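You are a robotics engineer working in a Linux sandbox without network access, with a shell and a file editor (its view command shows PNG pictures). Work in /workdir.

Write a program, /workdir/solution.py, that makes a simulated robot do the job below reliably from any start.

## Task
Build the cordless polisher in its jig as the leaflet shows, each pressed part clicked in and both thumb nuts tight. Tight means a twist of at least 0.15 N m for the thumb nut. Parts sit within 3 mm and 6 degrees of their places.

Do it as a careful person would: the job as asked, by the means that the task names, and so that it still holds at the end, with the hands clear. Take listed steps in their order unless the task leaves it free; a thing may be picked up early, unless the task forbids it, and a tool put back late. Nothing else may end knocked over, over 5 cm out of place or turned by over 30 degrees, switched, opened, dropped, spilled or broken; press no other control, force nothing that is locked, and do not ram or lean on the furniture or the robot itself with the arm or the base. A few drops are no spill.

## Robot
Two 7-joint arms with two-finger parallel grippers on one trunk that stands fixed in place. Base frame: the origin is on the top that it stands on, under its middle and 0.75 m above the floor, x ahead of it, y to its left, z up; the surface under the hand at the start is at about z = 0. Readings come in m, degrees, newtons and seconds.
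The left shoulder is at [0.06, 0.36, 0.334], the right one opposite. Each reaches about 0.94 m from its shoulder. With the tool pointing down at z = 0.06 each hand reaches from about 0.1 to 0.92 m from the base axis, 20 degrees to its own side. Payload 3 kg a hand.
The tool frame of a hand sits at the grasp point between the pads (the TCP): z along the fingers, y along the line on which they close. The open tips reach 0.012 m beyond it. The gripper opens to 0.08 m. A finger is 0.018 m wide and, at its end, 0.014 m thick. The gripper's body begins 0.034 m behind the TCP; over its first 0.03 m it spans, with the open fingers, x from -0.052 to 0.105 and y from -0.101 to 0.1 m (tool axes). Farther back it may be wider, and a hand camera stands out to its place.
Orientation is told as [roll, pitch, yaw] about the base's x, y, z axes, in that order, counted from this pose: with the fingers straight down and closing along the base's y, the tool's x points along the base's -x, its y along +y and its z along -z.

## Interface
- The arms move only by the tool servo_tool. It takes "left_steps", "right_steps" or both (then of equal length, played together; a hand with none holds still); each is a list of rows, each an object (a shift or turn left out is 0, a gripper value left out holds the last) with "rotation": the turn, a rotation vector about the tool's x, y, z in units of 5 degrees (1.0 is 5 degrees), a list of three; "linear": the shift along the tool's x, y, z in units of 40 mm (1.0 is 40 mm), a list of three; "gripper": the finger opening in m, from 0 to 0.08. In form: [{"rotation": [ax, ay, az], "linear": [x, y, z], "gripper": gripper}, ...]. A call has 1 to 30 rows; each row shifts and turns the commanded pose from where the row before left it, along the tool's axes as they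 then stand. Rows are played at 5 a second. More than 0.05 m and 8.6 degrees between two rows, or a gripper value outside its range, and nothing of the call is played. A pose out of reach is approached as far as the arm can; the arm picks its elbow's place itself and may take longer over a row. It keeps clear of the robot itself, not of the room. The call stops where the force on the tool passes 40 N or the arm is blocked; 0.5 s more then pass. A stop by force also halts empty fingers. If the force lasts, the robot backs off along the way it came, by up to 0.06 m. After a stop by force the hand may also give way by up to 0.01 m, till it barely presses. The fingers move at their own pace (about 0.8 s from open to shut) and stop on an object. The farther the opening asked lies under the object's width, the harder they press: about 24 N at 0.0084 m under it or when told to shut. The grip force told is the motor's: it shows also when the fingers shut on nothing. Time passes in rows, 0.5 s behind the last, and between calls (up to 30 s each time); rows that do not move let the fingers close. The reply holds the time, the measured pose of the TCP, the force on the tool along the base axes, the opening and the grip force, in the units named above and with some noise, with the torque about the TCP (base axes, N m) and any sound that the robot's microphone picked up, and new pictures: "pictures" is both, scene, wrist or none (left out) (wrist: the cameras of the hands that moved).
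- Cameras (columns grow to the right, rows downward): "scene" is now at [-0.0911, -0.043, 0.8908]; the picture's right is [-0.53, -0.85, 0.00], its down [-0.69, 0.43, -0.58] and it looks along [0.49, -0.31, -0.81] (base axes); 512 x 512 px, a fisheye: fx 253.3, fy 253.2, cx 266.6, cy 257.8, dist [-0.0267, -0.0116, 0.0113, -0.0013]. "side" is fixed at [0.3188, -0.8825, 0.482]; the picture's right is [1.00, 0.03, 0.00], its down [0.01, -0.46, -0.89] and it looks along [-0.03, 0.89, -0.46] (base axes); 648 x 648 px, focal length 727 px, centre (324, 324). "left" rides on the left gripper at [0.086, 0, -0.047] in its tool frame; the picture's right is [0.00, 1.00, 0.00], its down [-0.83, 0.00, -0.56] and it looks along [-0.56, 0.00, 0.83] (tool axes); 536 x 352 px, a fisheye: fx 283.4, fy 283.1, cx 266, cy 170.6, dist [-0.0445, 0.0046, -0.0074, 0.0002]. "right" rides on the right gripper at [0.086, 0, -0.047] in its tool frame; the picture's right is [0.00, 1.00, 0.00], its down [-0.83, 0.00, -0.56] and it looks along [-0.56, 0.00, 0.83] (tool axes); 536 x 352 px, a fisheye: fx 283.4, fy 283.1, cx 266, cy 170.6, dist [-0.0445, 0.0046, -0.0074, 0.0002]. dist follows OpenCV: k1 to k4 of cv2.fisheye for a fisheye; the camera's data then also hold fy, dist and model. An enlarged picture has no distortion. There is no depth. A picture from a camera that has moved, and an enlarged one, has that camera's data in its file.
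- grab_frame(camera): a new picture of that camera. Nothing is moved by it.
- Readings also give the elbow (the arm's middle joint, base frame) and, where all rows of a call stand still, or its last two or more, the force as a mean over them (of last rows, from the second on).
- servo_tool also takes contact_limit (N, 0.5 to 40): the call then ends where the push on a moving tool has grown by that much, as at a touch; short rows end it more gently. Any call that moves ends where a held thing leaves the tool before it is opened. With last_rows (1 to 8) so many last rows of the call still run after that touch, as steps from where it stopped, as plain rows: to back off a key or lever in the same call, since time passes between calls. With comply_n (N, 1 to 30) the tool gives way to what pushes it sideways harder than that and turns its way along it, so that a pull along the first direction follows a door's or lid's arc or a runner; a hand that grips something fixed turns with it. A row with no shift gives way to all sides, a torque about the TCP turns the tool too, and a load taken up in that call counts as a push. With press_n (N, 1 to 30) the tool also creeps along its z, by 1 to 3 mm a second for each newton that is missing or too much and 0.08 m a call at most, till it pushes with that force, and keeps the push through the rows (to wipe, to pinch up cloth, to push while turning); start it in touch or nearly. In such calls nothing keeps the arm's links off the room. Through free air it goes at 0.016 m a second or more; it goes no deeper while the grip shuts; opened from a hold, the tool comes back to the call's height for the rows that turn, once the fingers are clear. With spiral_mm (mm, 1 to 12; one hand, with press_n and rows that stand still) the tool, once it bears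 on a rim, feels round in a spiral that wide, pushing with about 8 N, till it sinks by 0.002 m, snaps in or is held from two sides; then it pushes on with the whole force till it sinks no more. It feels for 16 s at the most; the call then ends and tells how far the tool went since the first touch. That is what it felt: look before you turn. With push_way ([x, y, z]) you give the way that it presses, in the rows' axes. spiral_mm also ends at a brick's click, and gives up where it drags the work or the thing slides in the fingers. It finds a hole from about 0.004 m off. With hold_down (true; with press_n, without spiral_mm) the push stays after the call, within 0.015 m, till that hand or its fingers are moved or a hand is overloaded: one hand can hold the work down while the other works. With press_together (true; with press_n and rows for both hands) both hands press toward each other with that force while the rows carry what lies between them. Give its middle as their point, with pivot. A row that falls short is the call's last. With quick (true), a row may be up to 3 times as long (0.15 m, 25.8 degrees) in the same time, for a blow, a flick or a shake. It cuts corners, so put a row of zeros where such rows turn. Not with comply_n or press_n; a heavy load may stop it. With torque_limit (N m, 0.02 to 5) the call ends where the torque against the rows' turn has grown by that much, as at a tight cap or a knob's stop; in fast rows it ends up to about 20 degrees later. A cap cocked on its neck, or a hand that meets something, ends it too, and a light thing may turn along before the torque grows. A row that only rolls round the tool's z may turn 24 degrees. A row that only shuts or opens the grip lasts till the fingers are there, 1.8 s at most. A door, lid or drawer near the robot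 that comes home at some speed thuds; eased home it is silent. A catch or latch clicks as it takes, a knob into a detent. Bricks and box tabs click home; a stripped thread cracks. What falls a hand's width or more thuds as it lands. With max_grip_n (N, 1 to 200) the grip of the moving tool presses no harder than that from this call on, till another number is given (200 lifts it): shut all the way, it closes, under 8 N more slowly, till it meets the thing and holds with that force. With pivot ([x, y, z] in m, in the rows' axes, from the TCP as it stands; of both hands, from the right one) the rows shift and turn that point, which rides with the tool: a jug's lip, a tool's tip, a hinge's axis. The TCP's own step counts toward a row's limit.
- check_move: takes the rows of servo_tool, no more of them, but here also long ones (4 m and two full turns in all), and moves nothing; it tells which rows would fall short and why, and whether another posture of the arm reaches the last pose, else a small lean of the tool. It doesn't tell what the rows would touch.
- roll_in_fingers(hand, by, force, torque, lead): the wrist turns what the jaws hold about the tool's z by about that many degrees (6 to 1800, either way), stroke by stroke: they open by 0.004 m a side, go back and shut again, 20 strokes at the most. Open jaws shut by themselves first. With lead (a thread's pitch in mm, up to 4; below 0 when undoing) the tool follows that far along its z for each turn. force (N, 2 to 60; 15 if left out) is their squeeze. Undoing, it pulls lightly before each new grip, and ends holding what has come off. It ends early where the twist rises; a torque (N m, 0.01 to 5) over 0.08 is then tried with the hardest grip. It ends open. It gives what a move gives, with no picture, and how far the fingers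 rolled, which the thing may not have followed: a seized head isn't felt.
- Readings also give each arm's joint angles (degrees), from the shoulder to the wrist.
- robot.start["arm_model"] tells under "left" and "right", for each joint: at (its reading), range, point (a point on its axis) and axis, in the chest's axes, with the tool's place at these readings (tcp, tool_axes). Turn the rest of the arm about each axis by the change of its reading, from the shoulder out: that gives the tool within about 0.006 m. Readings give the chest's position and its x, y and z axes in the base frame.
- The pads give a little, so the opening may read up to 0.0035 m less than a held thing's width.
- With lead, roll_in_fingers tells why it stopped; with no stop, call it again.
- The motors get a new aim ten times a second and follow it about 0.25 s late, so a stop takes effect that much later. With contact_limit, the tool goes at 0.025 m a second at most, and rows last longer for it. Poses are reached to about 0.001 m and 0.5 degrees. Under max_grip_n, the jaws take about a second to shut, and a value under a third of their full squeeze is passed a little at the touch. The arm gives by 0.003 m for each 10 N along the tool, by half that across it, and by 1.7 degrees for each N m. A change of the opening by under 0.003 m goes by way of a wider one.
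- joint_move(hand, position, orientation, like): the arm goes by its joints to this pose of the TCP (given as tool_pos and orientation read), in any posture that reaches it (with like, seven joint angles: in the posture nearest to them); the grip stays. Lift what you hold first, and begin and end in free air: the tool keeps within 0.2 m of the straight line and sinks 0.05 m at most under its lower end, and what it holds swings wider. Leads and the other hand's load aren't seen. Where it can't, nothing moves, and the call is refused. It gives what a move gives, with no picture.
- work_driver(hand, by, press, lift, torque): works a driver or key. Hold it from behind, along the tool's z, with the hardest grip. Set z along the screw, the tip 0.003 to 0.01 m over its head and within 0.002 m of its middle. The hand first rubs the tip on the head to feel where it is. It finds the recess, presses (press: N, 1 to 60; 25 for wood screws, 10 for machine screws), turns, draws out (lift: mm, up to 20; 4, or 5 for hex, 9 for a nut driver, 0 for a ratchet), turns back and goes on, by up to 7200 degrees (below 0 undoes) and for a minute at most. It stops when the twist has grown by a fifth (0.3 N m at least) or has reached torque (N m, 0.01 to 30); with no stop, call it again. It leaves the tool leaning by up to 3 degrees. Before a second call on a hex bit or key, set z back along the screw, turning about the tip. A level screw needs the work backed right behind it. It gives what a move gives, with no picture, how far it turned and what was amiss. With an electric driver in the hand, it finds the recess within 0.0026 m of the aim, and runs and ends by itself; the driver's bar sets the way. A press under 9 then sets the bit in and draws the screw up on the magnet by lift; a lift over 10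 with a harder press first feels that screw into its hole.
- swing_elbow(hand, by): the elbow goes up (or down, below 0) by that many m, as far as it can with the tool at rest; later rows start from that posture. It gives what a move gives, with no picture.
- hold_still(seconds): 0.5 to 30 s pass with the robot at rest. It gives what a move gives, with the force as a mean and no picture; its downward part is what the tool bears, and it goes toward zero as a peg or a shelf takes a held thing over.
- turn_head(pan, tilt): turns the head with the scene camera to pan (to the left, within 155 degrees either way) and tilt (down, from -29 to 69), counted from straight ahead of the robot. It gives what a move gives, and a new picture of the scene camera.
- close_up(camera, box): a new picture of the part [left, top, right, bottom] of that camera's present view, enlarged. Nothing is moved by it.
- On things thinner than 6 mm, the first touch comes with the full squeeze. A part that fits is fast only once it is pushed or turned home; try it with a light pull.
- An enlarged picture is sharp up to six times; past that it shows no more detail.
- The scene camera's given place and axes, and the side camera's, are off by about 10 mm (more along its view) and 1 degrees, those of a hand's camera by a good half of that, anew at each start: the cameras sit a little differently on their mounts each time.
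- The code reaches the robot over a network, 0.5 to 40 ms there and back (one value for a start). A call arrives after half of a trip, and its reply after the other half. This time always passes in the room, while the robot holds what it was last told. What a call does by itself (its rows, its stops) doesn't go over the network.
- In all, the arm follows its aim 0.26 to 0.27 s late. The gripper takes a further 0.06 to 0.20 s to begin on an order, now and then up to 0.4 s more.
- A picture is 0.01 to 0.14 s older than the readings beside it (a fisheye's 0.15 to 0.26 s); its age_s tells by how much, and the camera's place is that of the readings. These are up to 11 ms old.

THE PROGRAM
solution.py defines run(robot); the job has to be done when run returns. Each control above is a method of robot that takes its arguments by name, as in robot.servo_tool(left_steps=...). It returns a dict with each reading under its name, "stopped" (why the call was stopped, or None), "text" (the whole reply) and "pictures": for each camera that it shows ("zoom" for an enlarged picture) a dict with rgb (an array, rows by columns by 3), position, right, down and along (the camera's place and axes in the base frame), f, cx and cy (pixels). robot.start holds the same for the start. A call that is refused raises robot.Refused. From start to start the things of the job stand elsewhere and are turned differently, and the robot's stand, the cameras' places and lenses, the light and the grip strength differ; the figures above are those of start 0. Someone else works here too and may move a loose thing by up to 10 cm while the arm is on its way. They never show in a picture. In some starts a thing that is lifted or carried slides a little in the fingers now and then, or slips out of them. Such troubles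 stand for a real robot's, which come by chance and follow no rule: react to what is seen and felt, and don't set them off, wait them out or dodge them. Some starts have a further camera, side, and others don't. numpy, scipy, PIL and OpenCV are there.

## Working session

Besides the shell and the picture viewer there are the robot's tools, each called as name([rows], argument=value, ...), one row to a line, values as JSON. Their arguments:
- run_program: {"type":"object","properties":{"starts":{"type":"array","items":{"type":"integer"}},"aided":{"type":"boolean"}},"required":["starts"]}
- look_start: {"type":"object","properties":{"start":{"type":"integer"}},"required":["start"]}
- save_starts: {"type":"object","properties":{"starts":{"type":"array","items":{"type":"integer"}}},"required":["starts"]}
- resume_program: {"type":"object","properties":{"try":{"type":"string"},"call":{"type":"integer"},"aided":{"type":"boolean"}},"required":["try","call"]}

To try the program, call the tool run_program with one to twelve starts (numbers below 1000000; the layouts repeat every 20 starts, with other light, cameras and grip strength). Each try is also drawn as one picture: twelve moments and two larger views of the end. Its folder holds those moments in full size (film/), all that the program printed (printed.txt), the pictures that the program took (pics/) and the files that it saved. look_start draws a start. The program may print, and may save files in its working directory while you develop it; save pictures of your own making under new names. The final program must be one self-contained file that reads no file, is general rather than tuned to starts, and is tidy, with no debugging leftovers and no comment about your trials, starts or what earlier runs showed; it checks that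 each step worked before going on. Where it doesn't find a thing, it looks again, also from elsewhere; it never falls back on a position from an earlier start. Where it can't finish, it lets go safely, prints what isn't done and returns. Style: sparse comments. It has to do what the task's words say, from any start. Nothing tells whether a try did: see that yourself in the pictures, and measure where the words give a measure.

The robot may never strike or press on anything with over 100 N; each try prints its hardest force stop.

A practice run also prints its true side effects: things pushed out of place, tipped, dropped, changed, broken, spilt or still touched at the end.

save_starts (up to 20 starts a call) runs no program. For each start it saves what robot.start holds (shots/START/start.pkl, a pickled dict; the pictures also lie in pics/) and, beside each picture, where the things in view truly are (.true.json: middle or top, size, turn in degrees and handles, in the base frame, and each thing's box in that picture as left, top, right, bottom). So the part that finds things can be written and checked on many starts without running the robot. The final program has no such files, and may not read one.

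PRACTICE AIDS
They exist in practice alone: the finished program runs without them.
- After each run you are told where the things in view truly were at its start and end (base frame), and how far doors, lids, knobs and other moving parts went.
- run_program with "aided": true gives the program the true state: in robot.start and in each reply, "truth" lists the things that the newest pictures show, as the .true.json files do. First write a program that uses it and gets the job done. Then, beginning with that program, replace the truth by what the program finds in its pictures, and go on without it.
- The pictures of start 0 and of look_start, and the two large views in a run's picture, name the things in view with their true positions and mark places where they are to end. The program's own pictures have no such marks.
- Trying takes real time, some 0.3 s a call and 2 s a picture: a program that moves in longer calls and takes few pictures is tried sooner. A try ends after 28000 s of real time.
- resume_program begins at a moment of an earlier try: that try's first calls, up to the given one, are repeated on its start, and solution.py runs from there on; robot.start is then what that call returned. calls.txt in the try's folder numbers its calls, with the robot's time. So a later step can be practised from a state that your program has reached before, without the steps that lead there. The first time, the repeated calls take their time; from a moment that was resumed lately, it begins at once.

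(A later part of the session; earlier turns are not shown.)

run_program(starts=[61,62,63,64,65,67,68,69,70,71,72,73])

```text
start 61: the program ran to its end; ended at 953 s after 713 calls; force stops 0; side effects: none; picture: runs/038_start61/film.png
truly, at the start (base frame, m): ball bearing middle [0.307, 0.155, 0.012], turned -90.0 degrees; spindle bush middle [0.227, 0.215, 0.012], turned -90.0 degrees; motor middle [0.227, 0.285, 0.017], turned -90.0 degrees; battery pack middle [0.302, 0.355, 0.016], turned -90.0 degrees; top shell middle [0.316, -0.327, 0.018], turned -90.0 degrees; balance ring middle [0.227, 0.355, 0.012], turned -90.0 degrees; geared spindle middle [0.232, 0.155, 0.035], turned -90.0 degrees; speed control middle [0.307, 0.215, 0.028], turned -90.0 degrees; switch middle [0.307, 0.27, 0.028], turned -90.0 degrees; thumb nut middle [0.227, -0.21, 0.012], turned -90.0 degrees; thumb nut middle [0.227, -0.265, 0.012], turned -90.0 degrees; speed wheel middle [0.209, 0.06, 0.012], turned -90.0 degrees; power button middle [0.209, -0.12, 0.012], turned -90.0 degrees; backing plate middle [0.23, -0.345, 0.02], turned -90.0 degrees; polishing pad middle [0.23, -0.43, 0.017], turned -90.0 degrees; white helmet right vent slider middle [0.702, -0.182, 0.246], slid to -0.0 (shut 0.0, open 0.009)
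truly, at the end (base frame, m): ball bearing middle [0.273, 0.08, 0.016], turned 46.0 degrees; spindle bush middle [0.272, 0.08, 0.032], turned -153.0 degrees; motor middle [0.272, 0.038, 0.021], turned -90.0 degrees; battery pack middle [0.272, -0.108, 0.02], turned -91.0 degrees; top shell middle [0.272, -0.031, 0.031], turned -90.0 degrees; balance ring middle [0.273, 0.08, 0.049], turned -141.0 degrees; geared spindle middle [0.273, 0.08, 0.039], turned -119.0 degrees; speed control middle [0.272, -0.03, 0.032], turned -90.0 degrees; switch middle [0.272, -0.057, 0.031], turned -91.0 degrees; thumb nut middle [0.272, 0.001, 0.049], turned 84.0 degrees; thumb nut middle [0.271, -0.154, 0.049], turned 41.0 degrees; speed wheel middle [0.272, -0.03, 0.05], turned 15.0 degrees; power button middle [0.272, -0.057, 0.05], turned -13.0 degrees; backing plate middle [0.273, 0.08, 0.07], turned -45.0 degrees; polishing pad middle [0.273, 0.079, 0.088], turned -30.0 degrees; polisher housing middle [0.272, -0.03, 0.03], turned -90.0 degrees
truly, parts that move: white helmet right vent slider slides from 0 (shut) to 9 (open) mm: -0 at the start, -0 to -0 on the way, -0 at the end; red helmet visor turns from 0 (shut) to 75 (open) degrees: 39.6 at the start, 39.6 to 39.6 on the way, 39.6 at the end
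first thumb nut: stopped in row 12 (left hand): the held thing left the tool; the commanded pose is now the measured one
balance ring: stopped in row 7 (right hand): the held thing left the tool; the commanded pose is now the measured one

start 62: the program ran to its end; ended at 1048 s after 831 calls; force stops 0; side effects: none; picture: runs/038_start62/film.png
truly, at the start (base frame, m): ball bearing middle [0.307, 0.155, 0.012], turned -90.0 degrees; spindle bush middle [0.227, 0.215, 0.012], turned -90.0 degrees; motor middle [0.227, 0.285, 0.017], turned -90.0 degrees; battery pack middle [0.302, 0.355, 0.016], turned -90.0 degrees; top shell middle [0.316, -0.327, 0.018], turned -90.0 degrees; balance ring middle [0.227, 0.355, 0.012], turned -90.0 degrees; geared spindle middle [0.232, 0.155, 0.035], turned -90.0 degrees; speed control middle [0.307, 0.215, 0.028], turned -90.0 degrees; switch middle [0.307, 0.27, 0.028], turned -90.0 degrees; thumb nut middle [0.227, -0.21, 0.012], turned -90.0 degrees; thumb nut middle [0.227, -0.265, 0.012], turned -90.0 degrees; speed wheel middle [0.209, 0.06, 0.012], turned -90.0 degrees; power button middle [0.209, -0.12, 0.012], turned -90.0 degrees; backing plate middle [0.23, -0.345, 0.02], turned -90.0 degrees; polishing pad middle [0.23, -0.43, 0.017], turned -90.0 degrees; red helmet right vent slider middle [0.643, 0.419, 0.207], slid to -0.0 (shut 0.0, open 0.009)
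truly, at the end (base frame, m): ball bearing middle [0.273, 0.08, 0.016], turned 38.0 degrees; spindle bush middle [0.273, 0.08, 0.032], turned -157.0 degrees; motor middle [0.273, 0.038, 0.021], turned -90.0 degrees; battery pack middle [0.273, -0.108, 0.02], turned -90.0 degrees; top shell middle [0.272, -0.03, 0.031], turned -90.0 degrees; balance ring middle [0.273, 0.08, 0.049], turned -133.0 degrees; geared spindle middle [0.273, 0.08, 0.039], turned -122.0 degrees; speed control middle [0.272, -0.03, 0.032], turned -90.0 degrees; switch middle [0.273, -0.057, 0.032], turned -90.0 degrees; thumb nut middle [0.273, 0.001, 0.049], turned 48.0 degrees; thumb nut middle [0.272, -0.154, 0.049], turned 41.0 degrees; speed wheel middle [0.272, -0.03, 0.05], turned 15.0 degrees; power button middle [0.273, -0.057, 0.05], turned -12.0 degrees; backing plate middle [0.273, 0.079, 0.07], turned -44.0 degrees; polishing pad middle [0.273, 0.079, 0.088], turned 35.0 degrees; polisher housing middle [0.272, -0.03, 0.03], turned -90.0 degrees
truly, parts that move: red helmet right vent slider slides from 0 (shut) to 9 (open) mm: -0 at the start, -0 to -0 on the way, -0 at the end; white helmet right vent slider slides from 0 (shut) to 9 (open) mm: -0 at the start, -0 to -0 on the way, -0 at the end
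polishing pad: the fingers did not close on the polishing pad
polishing pad: the polishing pad has to be turned up
polishing pad: the polishing pad has to be turned up

start 63: the program ran to its end; ended at 1530 s after 924 calls; force stops 0; side effects: none; picture: runs/038_start63/film.png
truly, at the start (base frame, m): ball bearing middle [0.307, 0.155, 0.012], turned -90.0 degrees; spindle bush middle [0.227, 0.215, 0.012], turned -90.0 degrees; motor middle [0.227, 0.285, 0.017], turned -90.0 degrees; battery pack middle [0.302, 0.355, 0.016], turned -90.0 degrees; top shell middle [0.316, -0.327, 0.018], turned -90.0 degrees; balance ring middle [0.227, 0.355, 0.012], turned -90.0 degrees; geared spindle middle [0.232, 0.155, 0.035], turned -90.0 degrees; speed control middle [0.307, 0.215, 0.028], turned -90.0 degrees; switch middle [0.307, 0.27, 0.028], turned -90.0 degrees; thumb nut middle [0.227, -0.21, 0.012], turned -90.0 degrees; thumb nut middle [0.227, -0.265, 0.012], turned -90.0 degrees; speed wheel middle [0.209, 0.06, 0.012], turned -90.0 degrees; power button middle [0.209, -0.12, 0.012], turned -90.0 degrees; backing plate middle [0.23, -0.345, 0.02], turned -90.0 degrees; polishing pad middle [0.23, -0.43, 0.017], turned -90.0 degrees; red helmet right vent slider middle [0.643, 0.419, 0.207], slid to -0.0 (shut 0.0, open 0.009)
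truly, at the end (base frame, m): ball bearing middle [0.271, 0.081, 0.016], turned 47.0 degrees; spindle bush middle [0.271, 0.081, 0.032], turned -113.0 degrees; motor middle [0.272, 0.038, 0.021], turned -90.0 degrees; battery pack middle [0.271, -0.107, 0.02], turned -90.0 degrees; top shell middle [0.272, -0.03, 0.031], turned -90.0 degrees; balance ring middle [0.271, 0.081, 0.049], turned 158.0 degrees; geared spindle middle [0.271, 0.081, 0.039], turned -123.0 degrees; speed control middle [0.271, -0.03, 0.032], turned -90.0 degrees; switch middle [0.272, -0.057, 0.032], turned -90.0 degrees; thumb nut middle [0.271, 0.001, 0.049], turned 46.0 degrees; thumb nut middle [0.271, -0.154, 0.049], turned 39.0 degrees; speed wheel middle [0.271, -0.03, 0.05], turned 16.0 degrees; power button middle [0.272, -0.057, 0.05], turned -10.0 degrees; backing plate middle [0.271, 0.081, 0.07], turned -46.0 degrees; polishing pad middle [0.271, 0.081, 0.088], turned -30.0 degrees; polisher housing middle [0.271, -0.03, 0.03], turned -90.0 degrees
truly, parts that move: red helmet right vent slider slides from 0 (shut) to 9 (open) mm: -0 at the start, -0 to -0 on the way, -0 at the end; white helmet right vent slider slides from 0 (shut) to 9 (open) mm: -0 at the start, -0 to -0 on the way, -0 at the end
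motor: the motor is not in its place

start 64: the program ran to its end; ended at 921 s after 674 calls; force stops 0; side effects: none; picture: runs/038_start64/film.png
truly, at the start (base frame, m): ball bearing middle [0.307, 0.155, 0.012], turned -90.0 degrees; spindle bush middle [0.227, 0.215, 0.012], turned -90.0 degrees; motor middle [0.227, 0.285, 0.017], turned -90.0 degrees; battery pack middle [0.302, 0.355, 0.016], turned -90.0 degrees; top shell middle [0.316, -0.327, 0.018], turned -90.0 degrees; balance ring middle [0.227, 0.355, 0.012], turned -90.0 degrees; geared spindle middle [0.232, 0.155, 0.035], turned -90.0 degrees; speed control middle [0.307, 0.215, 0.028], turned -90.0 degrees; switch middle [0.307, 0.27, 0.028], turned -90.0 degrees; thumb nut middle [0.227, -0.21, 0.012], turned -90.0 degrees; thumb nut middle [0.227, -0.265, 0.012], turned -90.0 degrees; speed wheel middle [0.209, 0.06, 0.012], turned -90.0 degrees; power button middle [0.209, -0.12, 0.012], turned -90.0 degrees; backing plate middle [0.23, -0.345, 0.02], turned -90.0 degrees; polishing pad middle [0.23, -0.43, 0.017], turned -90.0 degrees; white helmet right vent slider middle [0.702, -0.182, 0.246], slid to -0.0 (shut 0.0, open 0.009)
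truly, at the end (base frame, m): ball bearing middle [0.272, 0.08, 0.016], turned 45.0 degrees; spindle bush middle [0.272, 0.08, 0.032], turned -136.0 degrees; motor middle [0.272, 0.037, 0.021], turned -90.0 degrees; battery pack middle [0.272, -0.109, 0.02], turned -90.0 degrees; top shell middle [0.272, -0.031, 0.031], turned -90.0 degrees; balance ring middle [0.273, 0.08, 0.049], turned -157.0 degrees; geared spindle middle [0.273, 0.08, 0.039], turned -122.0 degrees; speed control middle [0.272, -0.03, 0.032], turned -90.0 degrees; switch middle [0.272, -0.058, 0.032], turned -90.0 degrees; thumb nut middle [0.272, -0.154, 0.049], turned 8.0 degrees; thumb nut middle [0.272, 0.001, 0.049], turned 50.0 degrees; speed wheel middle [0.272, -0.03, 0.05], turned 15.0 degrees; power button middle [0.272, -0.058, 0.05], turned -15.0 degrees; backing plate middle [0.273, 0.08, 0.07], turned -44.0 degrees; polishing pad middle [0.273, 0.08, 0.088], turned -31.0 degrees; polisher housing middle [0.272, -0.03, 0.03], turned -90.0 degrees
truly, parts that move: white helmet right vent slider slides from 0 (shut) to 9 (open) mm: -0 at the start, -0 to -0 on the way, -0 at the end; red helmet right vent slider slides from 0 (shut) to 9 (open) mm: -0 at the start, -0 to -0 on the way, -0 at the end
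first thumb nut: the fingers did not close on the first thumb nut

start 65: the program ran to its end; ended at 888 s after 640 calls; force stops 0; side effects: none; picture: runs/038_start65/film.png
truly, at the start (base frame, m): ball bearing middle [0.307, 0.155, 0.012], turned -90.0 degrees; spindle bush middle [0.227, 0.215, 0.012], turned -90.0 degrees; motor middle [0.227, 0.285, 0.017], turned -90.0 degrees; battery pack middle [0.302, 0.355, 0.016], turned -90.0 degrees; top shell middle [0.316, -0.327, 0.018], turned -90.0 degrees; balance ring middle [0.227, 0.355, 0.012], turned -90.0 degrees; geared spindle middle [0.232, 0.155, 0.035], turned -90.0 degrees; speed control middle [0.307, 0.215, 0.028], turned -90.0 degrees; switch middle [0.307, 0.27, 0.028], turned -90.0 degrees; thumb nut middle [0.227, -0.21, 0.012], turned -90.0 degrees; thumb nut middle [0.227, -0.265, 0.012], turned -90.0 degrees; speed wheel middle [0.209, 0.06, 0.012], turned -90.0 degrees; power button middle [0.209, -0.12, 0.012], turned -90.0 degrees; backing plate middle [0.23, -0.345, 0.02], turned -90.0 degrees; polishing pad middle [0.23, -0.43, 0.017], turned -90.0 degrees; white helmet right vent slider middle [0.702, -0.182, 0.246], slid to -0.0 (shut 0.0, open 0.009)
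truly, at the end (base frame, m): ball bearing middle [0.273, 0.08, 0.016], turned 44.0 degrees; spindle bush middle [0.273, 0.08, 0.032], turned -155.0 degrees; motor middle [0.273, 0.038, 0.021], turned -90.0 degrees; battery pack middle [0.272, -0.108, 0.02], turned -90.0 degrees; top shell middle [0.272, -0.03, 0.031], turned -90.0 degrees; balance ring middle [0.273, 0.08, 0.049], turned -135.0 degrees; geared spindle middle [0.273, 0.08, 0.039], turned -121.0 degrees; speed control middle [0.272, -0.031, 0.032], turned -90.0 degrees; switch middle [0.272, -0.058, 0.032], turned -90.0 degrees; thumb nut middle [0.272, 0.0, 0.049], turned 49.0 degrees; thumb nut middle [0.271, -0.155, 0.049], turned 39.0 degrees; speed wheel middle [0.272, -0.031, 0.05], turned 14.0 degrees; power button middle [0.272, -0.058, 0.05], turned -15.0 degrees; backing plate middle [0.273, 0.08, 0.07], turned 31.0 degrees; polishing pad middle [0.273, 0.08, 0.088], turned -30.0 degrees; polisher housing middle [0.272, -0.031, 0.03], turned -90.0 degrees
truly, parts that move: white helmet right vent slider slides from 0 (shut) to 9 (open) mm: -0 at the start, -0 to -0 on the way, -0 at the end; red helmet right vent slider slides from 0 (shut) to 9 (open) mm: -0 at the start, -0 to -0 on the way, -0 at the end

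start 67: the program ran to its end; ended at 827 s after 612 calls; force stops 0; side effects: none; picture: runs/038_start67/film.png
truly, at the start (base frame, m): ball bearing middle [0.307, 0.155, 0.012], turned -90.0 degrees; spindle bush middle [0.227, 0.215, 0.012], turned -90.0 degrees; motor middle [0.227, 0.285, 0.017], turned -90.0 degrees; battery pack middle [0.302, 0.355, 0.016], turned -90.0 degrees; top shell middle [0.316, -0.327, 0.018], turned -90.0 degrees; balance ring middle [0.227, 0.355, 0.012], turned -90.0 degrees; geared spindle middle [0.232, 0.155, 0.035], turned -90.0 degrees; speed control middle [0.307, 0.215, 0.028], turned -90.0 degrees; switch middle [0.307, 0.27, 0.028], turned -90.0 degrees; thumb nut middle [0.227, -0.21, 0.012], turned -90.0 degrees; thumb nut middle [0.227, -0.265, 0.012], turned -90.0 degrees; speed wheel middle [0.209, 0.06, 0.012], turned -90.0 degrees; power button middle [0.209, -0.12, 0.012], turned -90.0 degrees; backing plate middle [0.23, -0.345, 0.02], turned -90.0 degrees; polishing pad middle [0.23, -0.43, 0.017], turned -90.0 degrees; white helmet right vent slider middle [0.702, -0.182, 0.246], slid to -0.0 (shut 0.0, open 0.009)
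truly, at the end (base frame, m): ball bearing middle [0.272, 0.079, 0.016], turned 46.0 degrees; spindle bush middle [0.272, 0.079, 0.032], turned -159.0 degrees; motor middle [0.271, 0.037, 0.021], turned -90.0 degrees; battery pack middle [0.272, -0.109, 0.02], turned -90.0 degrees; top shell middle [0.272, -0.031, 0.031], turned -90.0 degrees; balance ring middle [0.272, 0.079, 0.049], turned -156.0 degrees; geared spindle middle [0.273, 0.079, 0.039], turned -120.0 degrees; speed control middle [0.272, -0.03, 0.032], turned -90.0 degrees; switch middle [0.272, -0.058, 0.032], turned -90.0 degrees; thumb nut middle [0.272, 0.001, 0.049], turned 44.0 degrees; thumb nut middle [0.272, -0.154, 0.049], turned 39.0 degrees; speed wheel middle [0.272, -0.03, 0.05], turned 16.0 degrees; power button middle [0.272, -0.058, 0.05], turned -15.0 degrees; backing plate middle [0.273, 0.079, 0.07], turned -45.0 degrees; polishing pad middle [0.273, 0.079, 0.088], turned -30.0 degrees; polisher housing middle [0.272, -0.03, 0.03], turned -90.0 degrees
truly, parts that move: white helmet right vent slider slides from 0 (shut) to 9 (open) mm: -0 at the start, -0 to -0 on the way, -0 at the end; red helmet right vent slider slides from 0 (shut) to 9 (open) mm: -0 at the start, -0 to -0 on the way, -0 at the end

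start 68: the program ran to its end; ended at 828 s after 619 calls; force stops 0; side effects: none; picture: runs/038_start68/film.png
truly, at the start (base frame, m): ball bearing middle [0.307, 0.155, 0.012], turned -90.0 degrees; spindle bush middle [0.227, 0.215, 0.012], turned -90.0 degrees; motor middle [0.227, 0.285, 0.017], turned -90.0 degrees; battery pack middle [0.302, 0.355, 0.016], turned -90.0 degrees; top shell middle [0.316, -0.327, 0.018], turned -90.0 degrees; balance ring middle [0.227, 0.355, 0.012], turned -90.0 degrees; geared spindle middle [0.232, 0.155, 0.035], turned -90.0 degrees; speed control middle [0.307, 0.215, 0.028], turned -90.0 degrees; switch middle [0.307, 0.27, 0.028], turned -90.0 degrees; thumb nut middle [0.227, -0.21, 0.012], turned -90.0 degrees; thumb nut middle [0.227, -0.265, 0.012], turned -90.0 degrees; speed wheel middle [0.209, 0.06, 0.012], turned -90.0 degrees; power button middle [0.209, -0.12, 0.012], turned -90.0 degrees; backing plate middle [0.23, -0.345, 0.02], turned -90.0 degrees; polishing pad middle [0.23, -0.43, 0.017], turned -90.0 degrees; red helmet right vent slider middle [0.643, 0.419, 0.207], slid to -0.0 (shut 0.0, open 0.009)
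truly, at the end (base frame, m): ball bearing middle [0.273, 0.08, 0.016], turned 45.0 degrees; spindle bush middle [0.272, 0.08, 0.032], turned -156.0 degrees; motor middle [0.271, 0.038, 0.021], turned -90.0 degrees; battery pack middle [0.272, -0.108, 0.02], turned -90.0 degrees; top shell middle [0.272, -0.03, 0.031], turned -90.0 degrees; balance ring middle [0.273, 0.08, 0.049], turned -159.0 degrees; geared spindle middle [0.273, 0.08, 0.039], turned -120.0 degrees; speed control middle [0.272, -0.03, 0.032], turned -90.0 degrees; switch middle [0.272, -0.057, 0.032], turned -90.0 degrees; thumb nut middle [0.272, 0.001, 0.049], turned 48.0 degrees; thumb nut middle [0.271, -0.154, 0.049], turned 41.0 degrees; speed wheel middle [0.272, -0.03, 0.05], turned 16.0 degrees; power button middle [0.272, -0.057, 0.05], turned -14.0 degrees; backing plate middle [0.273, 0.08, 0.07], turned -45.0 degrees; polishing pad middle [0.273, 0.08, 0.088], turned -31.0 degrees; polisher housing middle [0.272, -0.03, 0.03], turned -90.0 degrees
truly, parts that move: red helmet right vent slider slides from 0 (shut) to 9 (open) mm: -0 at the start, -0 to -0 on the way, -0 at the end; white helmet right vent slider slides from 0 (shut) to 9 (open) mm: -0 at the start, -0 to -0 on the way, -0 at the end

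start 69: the program ran to its end; ended at 942 s after 707 calls; force stops 0; side effects: none; picture: runs/038_start69/film.png
truly, at the start (base frame, m): ball bearing middle [0.307, 0.155, 0.012], turned -90.0 degrees; spindle bush middle [0.227, 0.215, 0.012], turned -90.0 degrees; motor middle [0.227, 0.285, 0.017], turned -90.0 degrees; battery pack middle [0.302, 0.355, 0.016], turned -90.0 degrees; top shell middle [0.316, -0.327, 0.018], turned -90.0 degrees; balance ring middle [0.227, 0.355, 0.012], turned -90.0 degrees; geared spindle middle [0.232, 0.155, 0.035], turned -90.0 degrees; speed control middle [0.307, 0.215, 0.028], turned -90.0 degrees; switch middle [0.307, 0.27, 0.028], turned -90.0 degrees; thumb nut middle [0.227, -0.21, 0.012], turned -90.0 degrees; thumb nut middle [0.227, -0.265, 0.012], turned -90.0 degrees; speed wheel middle [0.209, 0.06, 0.012], turned -90.0 degrees; power button middle [0.209, -0.12, 0.012], turned -90.0 degrees; backing plate middle [0.23, -0.345, 0.02], turned -90.0 degrees; polishing pad middle [0.23, -0.43, 0.017], turned -90.0 degrees; red helmet right vent slider middle [0.643, 0.419, 0.207], slid to -0.0 (shut 0.0, open 0.009)
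truly, at the end (base frame, m): ball bearing middle [0.272, 0.08, 0.016], turned 45.0 degrees; spindle bush middle [0.271, 0.08, 0.032], turned -155.0 degrees; motor middle [0.271, 0.037, 0.021], turned -90.0 degrees; battery pack middle [0.272, -0.109, 0.02], turned -90.0 degrees; top shell middle [0.272, -0.031, 0.031], turned -90.0 degrees; balance ring middle [0.272, 0.079, 0.049], turned -158.0 degrees; geared spindle middle [0.272, 0.079, 0.039], turned -120.0 degrees; speed control middle [0.272, -0.031, 0.032], turned -91.0 degrees; switch middle [0.271, -0.057, 0.031], turned -90.0 degrees; thumb nut middle [0.272, 0.0, 0.049], turned 47.0 degrees; thumb nut middle [0.272, -0.155, 0.049], turned 38.0 degrees; speed wheel middle [0.272, -0.031, 0.05], turned 15.0 degrees; power button middle [0.271, -0.057, 0.05], turned 7.0 degrees; backing plate middle [0.272, 0.079, 0.07], turned -45.0 degrees; polishing pad middle [0.272, 0.079, 0.088], turned -30.0 degrees; polisher housing middle [0.272, -0.031, 0.03], turned -90.0 degrees
truly, parts that move: red helmet right vent slider slides from 0 (shut) to 9 (open) mm: -0 at the start, -0 to -0 on the way, -0 at the end; white helmet right vent slider slides from 0 (shut) to 9 (open) mm: -0 at the start, -0 to -0 on the way, -0 at the end
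top shell: stopped in row 10 (left hand): the held thing left the tool; the commanded pose is now the measured one
top shell: the top shell has to be set down and taken afresh
power button: stopped in row 7 (left hand): the held thing left the tool; the commanded pose is now the measured one

start 70: the program ran to its end; ended at 886 s after 637 calls; force stops 0; side effects: none; picture: runs/038_start70/film.png
truly, at the start (base frame, m): ball bearing middle [0.307, 0.155, 0.012], turned -90.0 degrees; spindle bush middle [0.227, 0.215, 0.012], turned -90.0 degrees; motor middle [0.227, 0.285, 0.017], turned -90.0 degrees; battery pack middle [0.302, 0.355, 0.016], turned -90.0 degrees; top shell middle [0.316, -0.327, 0.018], turned -90.0 degrees; balance ring middle [0.227, 0.355, 0.012], turned -90.0 degrees; geared spindle middle [0.232, 0.155, 0.035], turned -90.0 degrees; speed control middle [0.307, 0.215, 0.028], turned -90.0 degrees; switch middle [0.307, 0.27, 0.028], turned -90.0 degrees; thumb nut middle [0.227, -0.21, 0.012], turned -90.0 degrees; thumb nut middle [0.227, -0.265, 0.012], turned -90.0 degrees; speed wheel middle [0.209, 0.06, 0.012], turned -90.0 degrees; power button middle [0.209, -0.12, 0.012], turned -90.0 degrees; backing plate middle [0.23, -0.345, 0.02], turned -90.0 degrees; polishing pad middle [0.23, -0.43, 0.017], turned -90.0 degrees; white helmet right vent slider middle [0.702, -0.182, 0.246], slid to -0.0 (shut 0.0, open 0.009)
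truly, at the end (base frame, m): ball bearing middle [0.272, 0.08, 0.016], turned 45.0 degrees; spindle bush middle [0.272, 0.08, 0.032], turned -155.0 degrees; motor middle [0.273, 0.037, 0.021], turned -90.0 degrees; battery pack middle [0.272, -0.108, 0.02], turned -90.0 degrees; top shell middle [0.272, -0.031, 0.031], turned -90.0 degrees; balance ring middle [0.273, 0.079, 0.049], turned -158.0 degrees; geared spindle middle [0.272, 0.08, 0.039], turned -123.0 degrees; speed control middle [0.272, -0.03, 0.032], turned -90.0 degrees; switch middle [0.272, -0.058, 0.032], turned -90.0 degrees; thumb nut middle [0.272, 0.001, 0.049], turned 48.0 degrees; thumb nut middle [0.272, -0.154, 0.049], turned 39.0 degrees; speed wheel middle [0.272, -0.03, 0.05], turned 15.0 degrees; power button middle [0.272, -0.058, 0.05], turned -15.0 degrees; backing plate middle [0.272, 0.08, 0.07], turned -45.0 degrees; polishing pad middle [0.272, 0.08, 0.088], turned -31.0 degrees; polisher housing middle [0.272, -0.03, 0.03], turned -90.0 degrees
truly, parts that move: white helmet right vent slider slides from 0 (shut) to 9 (open) mm: -0 at the start, -0 to -0 on the way, -0 at the end; red helmet right vent slider slides from 0 (shut) to 9 (open) mm: -0 at the start, -0 to -0 on the way, -0 at the end

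start 71: the program ran to its end; ended at 880 s after 617 calls; force stops 0; side effects: none; picture: runs/038_start71/film.png
truly, at the start (base frame, m): ball bearing middle [0.307, 0.155, 0.012], turned -90.0 degrees; spindle bush middle [0.227, 0.215, 0.012], turned -90.0 degrees; motor middle [0.227, 0.285, 0.017], turned -90.0 degrees; battery pack middle [0.302, 0.355, 0.016], turned -90.0 degrees; top shell middle [0.316, -0.327, 0.018], turned -90.0 degrees; balance ring middle [0.227, 0.355, 0.012], turned -90.0 degrees; geared spindle middle [0.232, 0.155, 0.035], turned -90.0 degrees; speed control middle [0.307, 0.215, 0.028], turned -90.0 degrees; switch middle [0.307, 0.27, 0.028], turned -90.0 degrees; thumb nut middle [0.227, -0.21, 0.012], turned -90.0 degrees; thumb nut middle [0.227, -0.265, 0.012], turned -90.0 degrees; speed wheel middle [0.209, 0.06, 0.012], turned -90.0 degrees; power button middle [0.209, -0.12, 0.012], turned -90.0 degrees; backing plate middle [0.23, -0.345, 0.02], turned -90.0 degrees; polishing pad middle [0.23, -0.43, 0.017], turned -90.0 degrees; red helmet middle [0.688, 0.316, 0.129], turned -5.0 degrees
truly, at the end (base frame, m): ball bearing middle [0.271, 0.08, 0.016], turned 46.0 degrees; spindle bush middle [0.271, 0.079, 0.032], turned -178.0 degrees; motor middle [0.272, 0.038, 0.021], turned -90.0 degrees; battery pack middle [0.272, -0.108, 0.02], turned -90.0 degrees; top shell middle [0.272, -0.031, 0.031], turned -90.0 degrees; balance ring middle [0.271, 0.079, 0.049], turned -157.0 degrees; geared spindle middle [0.271, 0.079, 0.039], turned -123.0 degrees; speed control middle [0.272, -0.03, 0.032], turned -90.0 degrees; switch middle [0.272, -0.057, 0.031], turned -90.0 degrees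; thumb nut middle [0.272, 0.001, 0.049], turned 47.0 degrees; thumb nut middle [0.272, -0.154, 0.049], turned 42.0 degrees; speed wheel middle [0.272, -0.03, 0.05], turned 13.0 degrees; power button middle [0.272, -0.057, 0.05], turned -9.0 degrees; backing plate middle [0.271, 0.079, 0.07], turned 30.0 degrees; polishing pad middle [0.271, 0.079, 0.088], turned -30.0 degrees; polisher housing middle [0.272, -0.03, 0.03], turned -90.0 degrees
truly, parts that move: white helmet right vent slider slides from 0 (shut) to 9 (open) mm: -0 at the start, -0 to -0 on the way, -0 at the end; red helmet visor turns from 0 (shut) to 75 (open) degrees: 39.6 at the start, 39.6 to 39.6 on the way, 39.6 at the end

start 72: the program ran to its end; ended at 968 s after 688 calls; force stops 0; side effects: none; picture: runs/038_start72/film.png
truly, at the start (base frame, m): ball bearing middle [0.307, 0.155, 0.012], turned -90.0 degrees; spindle bush middle [0.227, 0.215, 0.012], turned -90.0 degrees; motor middle [0.227, 0.285, 0.017], turned -90.0 degrees; battery pack middle [0.302, 0.355, 0.016], turned -90.0 degrees; top shell middle [0.316, -0.327, 0.018], turned -90.0 degrees; balance ring middle [0.227, 0.355, 0.012], turned -90.0 degrees; geared spindle middle [0.232, 0.155, 0.035], turned -90.0 degrees; speed control middle [0.307, 0.215, 0.028], turned -90.0 degrees; switch middle [0.307, 0.27, 0.028], turned -90.0 degrees; thumb nut middle [0.227, -0.21, 0.012], turned -90.0 degrees; thumb nut middle [0.227, -0.265, 0.012], turned -90.0 degrees; speed wheel middle [0.209, 0.06, 0.012], turned -90.0 degrees; power button middle [0.209, -0.12, 0.012], turned -90.0 degrees; backing plate middle [0.23, -0.345, 0.02], turned -90.0 degrees; polishing pad middle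 [0.23, -0.43, 0.017], turned -90.0 degrees; white helmet right vent slider middle [0.702, -0.182, 0.246], slid to -0.0 (shut 0.0, open 0.009)
truly, at the end (base frame, m): ball bearing middle [0.273, 0.08, 0.016], turned 47.0 degrees; spindle bush middle [0.273, 0.081, 0.032], turned -154.0 degrees; motor middle [0.273, 0.038, 0.021], turned -90.0 degrees; battery pack middle [0.272, -0.107, 0.02], turned -90.0 degrees; top shell middle [0.273, -0.03, 0.031], turned -90.0 degrees; balance ring middle [0.273, 0.08, 0.049], turned -156.0 degrees; geared spindle middle [0.273, 0.08, 0.039], turned -120.0 degrees; speed control middle [0.272, -0.03, 0.032], turned -90.0 degrees; switch middle [0.273, -0.057, 0.032], turned -90.0 degrees; thumb nut middle [0.272, 0.001, 0.049], turned 50.0 degrees; thumb nut middle [0.272, -0.154, 0.049], turned 39.0 degrees; speed wheel middle [0.272, -0.03, 0.05], turned 15.0 degrees; power button middle [0.273, -0.057, 0.051], turned -16.0 degrees; backing plate middle [0.273, 0.08, 0.07], turned -45.0 degrees; polishing pad middle [0.273, 0.08, 0.088], turned -31.0 degrees; polisher housing middle [0.272, -0.03, 0.03], turned -90.0 degrees
truly, parts that move: white helmet right vent slider slides from 0 (shut) to 9 (open) mm: -0 at the start, -0 to -0 on the way, -0 at the end; red helmet right vent slider slides from 0 (shut) to 9 (open) mm: -0 at the start, -0 to -0 on the way, -0 at the end
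motor: the fingers did not close on the motor

start 73: the program ran to its end; ended at 785 s after 586 calls; force stops 0; side effects: none; picture: runs/038_start73/film.png
truly, at the start (base frame, m): ball bearing middle [0.307, 0.155, 0.012], turned -90.0 degrees; spindle bush middle [0.227, 0.215, 0.012], turned -90.0 degrees; motor middle [0.227, 0.285, 0.017], turned -90.0 degrees; battery pack middle [0.302, 0.355, 0.016], turned -90.0 degrees; top shell middle [0.316, -0.327, 0.018], turned -90.0 degrees; balance ring middle [0.227, 0.355, 0.012], turned -90.0 degrees; geared spindle middle [0.232, 0.155, 0.035], turned -90.0 degrees; speed control middle [0.307, 0.215, 0.028], turned -90.0 degrees; switch middle [0.307, 0.27, 0.028], turned -90.0 degrees; thumb nut middle [0.227, -0.21, 0.012], turned -90.0 degrees; thumb nut middle [0.227, -0.265, 0.012], turned -90.0 degrees; speed wheel middle [0.209, 0.06, 0.012], turned -90.0 degrees; power button middle [0.209, -0.12, 0.012], turned -90.0 degrees; backing plate middle [0.23, -0.345, 0.02], turned -90.0 degrees; polishing pad middle [0.23, -0.43, 0.017], turned -90.0 degrees; white helmet right vent slider middle [0.702, -0.182, 0.246], slid to -0.0 (shut 0.0, open 0.009)
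truly, at the end (base frame, m): ball bearing middle [0.273, 0.08, 0.016], turned 45.0 degrees; spindle bush middle [0.273, 0.08, 0.032], turned -155.0 degrees; motor middle [0.272, 0.038, 0.021], turned -90.0 degrees; battery pack middle [0.271, -0.108, 0.02], turned -90.0 degrees; top shell middle [0.272, -0.03, 0.031], turned -91.0 degrees; balance ring middle [0.273, 0.08, 0.049], turned -164.0 degrees; geared spindle middle [0.273, 0.08, 0.039], turned -121.0 degrees; speed control middle [0.272, -0.031, 0.032], turned -91.0 degrees; switch middle [0.272, -0.058, 0.032], turned -90.0 degrees; thumb nut middle [0.272, 0.0, 0.049], turned 38.0 degrees; thumb nut middle [0.271, -0.155, 0.049], turned 44.0 degrees; speed wheel middle [0.272, -0.031, 0.05], turned 13.0 degrees; power button middle [0.272, -0.058, 0.05], turned -13.0 degrees; backing plate middle [0.273, 0.08, 0.07], turned -45.0 degrees; polishing pad middle [0.273, 0.08, 0.088], turned -30.0 degrees; polisher housing middle [0.272, -0.031, 0.03], turned -90.0 degrees
truly, parts that move: white helmet right vent slider slides from 0 (shut) to 9 (open) mm: -0 at the start, -0 to -0 on the way, -0 at the end; red helmet right vent slider slides from 0 (shut) to 9 (open) mm: -0 at the start, -0 to -0 on the way, -0 at the end
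```

```bash
cd /workdir; cp -r dev dev_bak9; cat dev/stats.py | head -40; timeout 100 python dev/stats.py 038 | cut -c1-250
```

```text
"""stats.py NNN ... : per-part statistics from the logs"""
import sys,glob,re,numpy as np,collections
np.set_printoptions(suppress=True,precision=2,linewidth=200)
D=collections.defaultdict(lambda:collections.defaultdict(list)); num=r'-?\d+\.?\d*'
vec=lambda s:[float(x) for x in re.findall(num,s)]
for n in sys.argv[1:]:
  for f in glob.glob(f'/workdir/runs/{n}_start*/log.txt'):
    part=None
    for l in open(f):
        m=re.match(r'\s*\d+ == (.*) call',l)
        if m: part=m[1]; continue
        w=l.split()
        if len(w)<3: continue
        t=re.search(r'TRUE-off \[(.*?)\]',l); t=vec(t[1]) if t else [np.nan]*3
        if w[1]=='inspect' and '(' in l: D[part]['inspect'].append([vec(l.split('inspect')[1])[0]]+t)
        if w[1]=='hold' and w[2]!='alt': D[part]['hold'].append(vec(l.split('hold')[1])[:4]+t)
        if w[1]=='placed': D[part]['placed'].append(vec(l.split('placed')[1])[:3])
        if w[1]=='pin': D[part]['pin'].append(vec(l.split('pin')[1])[:3])
        if w[1]=='entry': D[part]['entry'].append([float(w[2])>-1.5])
        if w[1]=='SPIRAL': D[part]['spiral'].append(vec(l.split('SPIRAL')[1])[:2])
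for p,d in D.items():
    if not p: continue
    s=p[:12].ljust(13)
    for k,v in d.items():
        v=np.array(v,float)
        if k=='entry': s+=f' miss {int(v.sum())}/{len(v)}'
        elif k=='spiral': s+=f' spiral {v.mean(0)}'
        else: s+=f' | {k} {v[:,0].min():.2f}/{v[:,0].mean():.2f} {np.nanmean(v[:,1:],0)}±{np.nanstd(v[:,1:],0).max():.1f}'
    print(s)
ball bearing  | inspect 0.97/0.99 [nan nan nan]±nan | hold 0.90/0.93 [-0.31  0.02 -0.05   nan   nan   nan]±nan miss 8/15 spiral [0.3 0. ]
geared spind  | inspect 0.76/0.85 [nan nan nan]±nan miss 1/13 | placed 0.74/0.83 [-0.02 -0.17]±0.3
spindle bush  | pin 0.77/0.85 [-0.11  0.15]±0.3 | inspect 0.95/0.97 [nan nan nan]±nan | hold 0.79/0.83 [-0.86  0.02 -0.09   nan   nan   nan]±nan miss 2/15 | placed 0.80/0.83 [-0.04 -0.05]±0.6
motor         | inspect 0.80/0.87 [nan nan nan]±nan | hold 0.72/0.79 [-0.59 -0.04 -0.1    nan   nan   nan]±nan miss 10/22
switch        | inspect 0.98/0.99 [nan nan nan]±nan | hold 0.81/0.87 [ 0.23  0.05 -0.62   nan   nan   nan]±nan miss 2/14 | placed 0.78/0.90 [-0.17  0.28]±0.3
speed contro  | inspect 0.94/0.96 [nan nan nan]±nan | hold 0.51/0.85 [ 0.3   0.04 -0.43   nan   nan   nan]±nan miss 7/17 | placed 0.76/0.86 [-0.02  0.13]±0.4 spiral [-0.25 -0.95]
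battery pack  | inspect 0.85/0.95 [nan nan nan]±nan | hold 0.81/0.91 [ 0.09  0.08 -0.22   nan   nan   nan]±nan miss 0/12 | placed 0.75/0.86 [0.18 0.07]±0.5
top shell     | pin 0.72/0.89 [ 0.03 -0.39]±0.4 | inspect 0.85/0.89 [nan nan nan]±nan | hold 0.85/0.90 [ 0.54 -0.13 -0.65   nan   nan   nan]±nan miss 0/12 | placed 0.69/0.74 [-0.05 -0.53]±0.5 spiral [ 1.2 -0.6]
first thumb   | pin 0.97/0.98 [0.23 0.36]±0.3 | inspect 0.92/0.94 [nan nan nan]±nan | hold 0.79/0.86 [-0.63 -0.09  0.02   nan   nan   nan]±nan miss 1/13 | placed 0.93/0.96 [0.22 0.18]±0.3
second thumb  | pin 0.97/0.99 [-0.48  0.42]±0.6 | inspect 0.94/0.95 [nan nan nan]±nan | hold 0.82/0.88 [-0.37 -0.1  -0.14   nan   nan   nan]±nan miss 1/13 | placed 0.91/0.94 [-0.37  0.56]±0.6
power button  | pin 0.63/0.71 [0.11 0.28]±0.5 | inspect 0.99/1.00 [nan nan nan]±nan | hold 0.79/0.86 [ 0.46 -0.13 -1.17   nan   nan   nan]±nan miss 2/13 | placed 0.98/0.99 [0.14 0.06]±0.4 spiral [0.8 1. ]
speed wheel   | pin 0.62/0.69 [0.29 0.07]±0.4 | inspect 0.96/0.98 [nan nan nan]±nan | hold 0.73/0.80 [ 1.   -0.17 -1.29   nan   nan   nan]±nan miss 10/18 | placed 0.91/0.98 [0.15 0.03]±0.4 spiral [-1.15  1.35]
balance ring  | pin 0.79/0.82 [0.58 0.71]±0.4 | inspect 0.90/0.94 [nan nan nan]±nan | hold 0.85/0.93 [-0.26  0.03 -0.15   nan   nan   nan]±nan miss 3/14 | placed 0.94/0.95 [0.6  0.93]±0.7 spiral [ 0.5 -0.3]
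backing plat  | pin 0.80/0.83 [0.63 0.53]±0.4 | inspect 0.90/0.95 [nan nan nan]±nan | hold 0.72/0.91 [-0.06 -0.1  -0.27   nan   nan   nan]±nan miss 6/16 | placed 0.57/0.90 [0.57 0.33]±0.7 spiral [-1.85 -0.2 ]
polishing pa  | pin 0.68/0.90 [0.74 0.14]±0.7 | inspect 0.91/0.93 [nan nan nan]±nan | hold 0.73/0.88 [-0.52 -0.2  -0.34   nan   nan   nan]±nan miss 0/12 | placed 0.66/0.83 [0.76 0.37]±0.8/workdir/dev/stats.py:28: RuntimeWarning: Mean of empty slice
  else: s+=f' | {k} {v[:,0].min():.2f}/{v[:,0].mean():.2f} {np.nanmean(v[:,1:],0)}±{np.nanstd(v[:,1:],0).max():.1f}'
numpy/lib/_nanfunctions_impl.py:2015: RuntimeWarning: Degrees of freedom <= 0 for slice.
  var = nanvar(a, axis=axis, dtype=dtype, out=out, ddof=ddof,
```

```bash
cd /workdir; for s in 61 62 63 64 65 67 68 69 70 71 72 73; do echo -n "$s: "; grep -E "== |heard|roll |tamp" runs/038_start$s/log.txt | sed -E 's/^ *[0-9]+ +//; s/== (first|second) thumb nut call.*/|NUT/; s/== ([a-z]+ )?([a-z]+) call.*/|\U\2/; s/\*\*\* heard: (.*) call.*/\1/; s/roll .*rose to the torque.*/TIGHT/; s/tamp ([a-z]+) ([0-9]+) ([-0-9.]+).*/t-\1(\3)/' | tr '\n' ' ' | cut -c1-900; echo; done
```

```text
61: |BEARING t-bearing(-0.0) |SPINDLE snap |BUSH pop snap t-spindle(-0.1) |MOTOR t-motor(0.1) |SWITCH snap |CONTROL snap |PACK |SHELL pop snap t-spindle(-0.0) t-speed(0.3) t-switch(0.1) |NUT TIGHT |NUT TIGHT |BUTTON pop snap t-spindle(-0.0) t-speed(0.1) t-button(-0.2) |WHEEL snap |RING pop snap t-spindle(-0.0) t-wheel(-0.1) t-button(-0.5) |PLATE snap, pop t-wheel(0.1) t-button(-0.2) |PAD snap t-pad(0.2) t-wheel(0.1) t-button(-0.2) 

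62: |BEARING t-bearing(-0.3) |SPINDLE snap |BUSH pop snap t-spindle(-0.2) |MOTOR t-motor(-0.3) |SWITCH snap |CONTROL snap |PACK |SHELL pop snap t-spindle(-0.2) t-speed(-0.1) t-switch(-0.1) |NUT roll ['fingers rolled: 120.0'] TIGHT |NUT TIGHT |BUTTON pop snap t-spindle(-0.3) t-speed(0.2) t-button(-0.4) |WHEEL snap |RING pop snap t-spindle(-0.2) t-wheel(-0.2) t-button(-0.4) |PLATE pop t-wheel(-0.1) t-button(-0.3) |PAD snap t-pad(-0.2) t-wheel(-0.1) t-button(-0.4) 

63: |BEARING t-bearing(0.2) |SPINDLE snap |BUSH pop snap t-spindle(0.1) |MOTOR t-motor(5.4) t-motor(5.3) t-motor(4.7) t-motor(0.1) |SWITCH snap |CONTROL snap |PACK |SHELL pop snap t-spindle(0.1) t-speed(0.1) t-switch(0.2) |NUT roll ['fingers rolled: 120.0'] TIGHT |NUT TIGHT |BUTTON snap, pop t-spindle(0.2) t-speed(0.4) t-button(-0.0) |WHEEL snap |RING pop snap t-spindle(0.3) t-wheel(0.0) t-button(-0.1) |PLATE pop snap t-wheel(0.3) t-button(-0.2) |PAD snap t-pad(0.1) t-wheel(0.1) t-button(-0.0) 

64: |BEARING t-bearing(-0.3) |SPINDLE snap |BUSH pop snap t-spindle(-0.0) |MOTOR t-motor(0.1) |SWITCH snap |CONTROL snap |PACK |SHELL pop snap t-spindle(-0.0) t-speed(0.1) t-switch(0.1) |NUT TIGHT |NUT roll ['fingers rolled: 120.0'] TIGHT |BUTTON pop, snap t-spindle(-0.1) t-speed(0.2) t-button(-0.3) |WHEEL snap |RING pop snap t-spindle(-0.2) t-wheel(-0.3) t-button(-0.1) |PLATE snap, pop t-wheel(-0.0) t-button(-0.4) |PAD snap t-pad(-0.0) t-wheel(-0.2) t-button(-0.5) 

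65: |BEARING t-bearing(-0.0) |SPINDLE snap |BUSH pop snap t-spindle(-0.0) |MOTOR t-motor(0.2) |SWITCH snap |CONTROL snap |PACK |SHELL pop snap t-spindle(-0.1) t-speed(0.3) t-switch(0.2) |NUT TIGHT |NUT TIGHT |BUTTON pop snap t-spindle(-0.0) t-speed(0.2) t-button(0.0) |WHEEL snap pop t-spindle(-0.1) t-wheel(-0.4) t-button(-0.2) |RING pop snap t-spindle(-0.0) t-wheel(-0.4) t-button(-0.4) |PLATE pop snap t-wheel(-0.2) t-button(-0.1) |PAD snap t-pad(0.0) t-wheel(-0.0) t-button(-0.3) 

67: |BEARING t-bearing(-0.1) |SPINDLE snap |BUSH pop snap t-spindle(-0.1) |MOTOR t-motor(0.2) |SWITCH snap |CONTROL snap |PACK |SHELL |NUT TIGHT |NUT TIGHT |BUTTON pop snap t-spindle(0.0) t-speed(0.3) t-button(-0.1) |WHEEL snap |RING |PLATE pop snap t-wheel(-0.1) t-button(-0.3) |PAD snap t-pad(0.1) t-wheel(-0.1) t-button(-0.3) 

68: |BEARING t-bearing(0.0) |SPINDLE snap |BUSH |MOTOR t-motor(0.3) |SWITCH snap |CONTROL snap |PACK |SHELL |NUT TIGHT |NUT TIGHT |BUTTON snap, pop t-spindle(0.2) t-speed(0.2) t-button(-0.0) |WHEEL snap |RING pop snap t-spindle(0.1) t-wheel(0.0) t-button(-0.1) |PLATE snap, pop t-wheel(0.1) t-button(-0.0) |PAD snap t-pad(0.3) t-wheel(0.0) t-button(-0.1) 

69: |BEARING t-bearing(0.1) |SPINDLE snap |BUSH |MOTOR t-motor(0.3) |SWITCH snap |CONTROL snap |PACK |SHELL pop t-spindle(0.1) t-speed(0.3) t-switch(0.3) |NUT roll ['fingers rolled: 120.0'] TIGHT |NUT TIGHT |BUTTON snap, pop snap t-spindle(0.1) t-speed(0.1) t-button(-0.2) |WHEEL snap |RING pop snap t-spindle(0.0) t-wheel(0.2) t-button(-0.0) |PLATE snap, pop t-wheel(0.0) t-button(-0.1) |PAD snap t-pad(0.0) t-wheel(0.2) t-button(-0.3) 

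70: |BEARING t-bearing(-0.0) |SPINDLE snap |BUSH |MOTOR t-motor(0.4) |SWITCH snap |CONTROL snap |PACK |SHELL pop snap t-spindle(0.1) t-speed(0.4) t-switch(0.3) |NUT roll ['fingers rolled: 120.0'] TIGHT |NUT TIGHT |BUTTON snap, pop t-spindle(0.2) t-speed(0.2) t-button(0.1) |WHEEL snap |RING pop snap t-spindle(0.1) t-wheel(0.1) t-button(-0.1) |PLATE pop snap t-wheel(0.3) t-button(-0.1) |PAD snap t-pad(0.1) t-wheel(0.2) t-button(-0.1) 

71: |BEARING t-bearing(-0.0) |SPINDLE snap |BUSH pop snap t-spindle(0.1) |MOTOR t-motor(0.2) |SWITCH snap |CONTROL snap |PACK |SHELL pop snap t-spindle(-0.0) t-speed(0.2) t-switch(0.2) |NUT roll ['fingers rolled: 120.0'] TIGHT |NUT TIGHT |BUTTON pop snap t-spindle(0.1) t-speed(0.2) t-button(0.1) |WHEEL snap |RING pop snap t-spindle(-0.0) t-wheel(-0.0) t-button(-0.3) |PLATE snap, pop t-wheel(-0.1) t-button(-0.2) |PAD snap t-pad(0.3) t-wheel(-0.0) t-button(-0.3) 

72: |BEARING t-bearing(0.0) |SPINDLE snap |BUSH pop snap t-spindle(0.0) |MOTOR t-motor(0.2) |SWITCH snap |CONTROL snap |PACK |SHELL |NUT roll ['fingers rolled: 120.0'] TIGHT |NUT TIGHT |BUTTON snap, pop t-spindle(0.1) t-speed(0.3) t-button(-0.2) |WHEEL snap |RING pop snap pop snap t-spindle(0.0) t-wheel(0.2) t-button(-0.1) |PLATE pop snap t-wheel(0.0) t-button(0.1) |PAD snap t-pad(0.2) t-wheel(0.1) t-button(-0.2) 

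73: |BEARING t-bearing(-0.2) |SPINDLE snap |BUSH pop snap t-spindle(0.1) |MOTOR t-motor(0.2) |SWITCH snap |CONTROL snap |PACK |SHELL |NUT TIGHT |NUT TIGHT |BUTTON snap, pop t-spindle(0.1) t-speed(0.4) t-button(-0.2) |WHEEL snap |RING |PLATE pop snap t-wheel(0.1) t-button(-0.2) |PAD snap t-pad(0.3) t-wheel(0.0) t-button(-0.0) 
```

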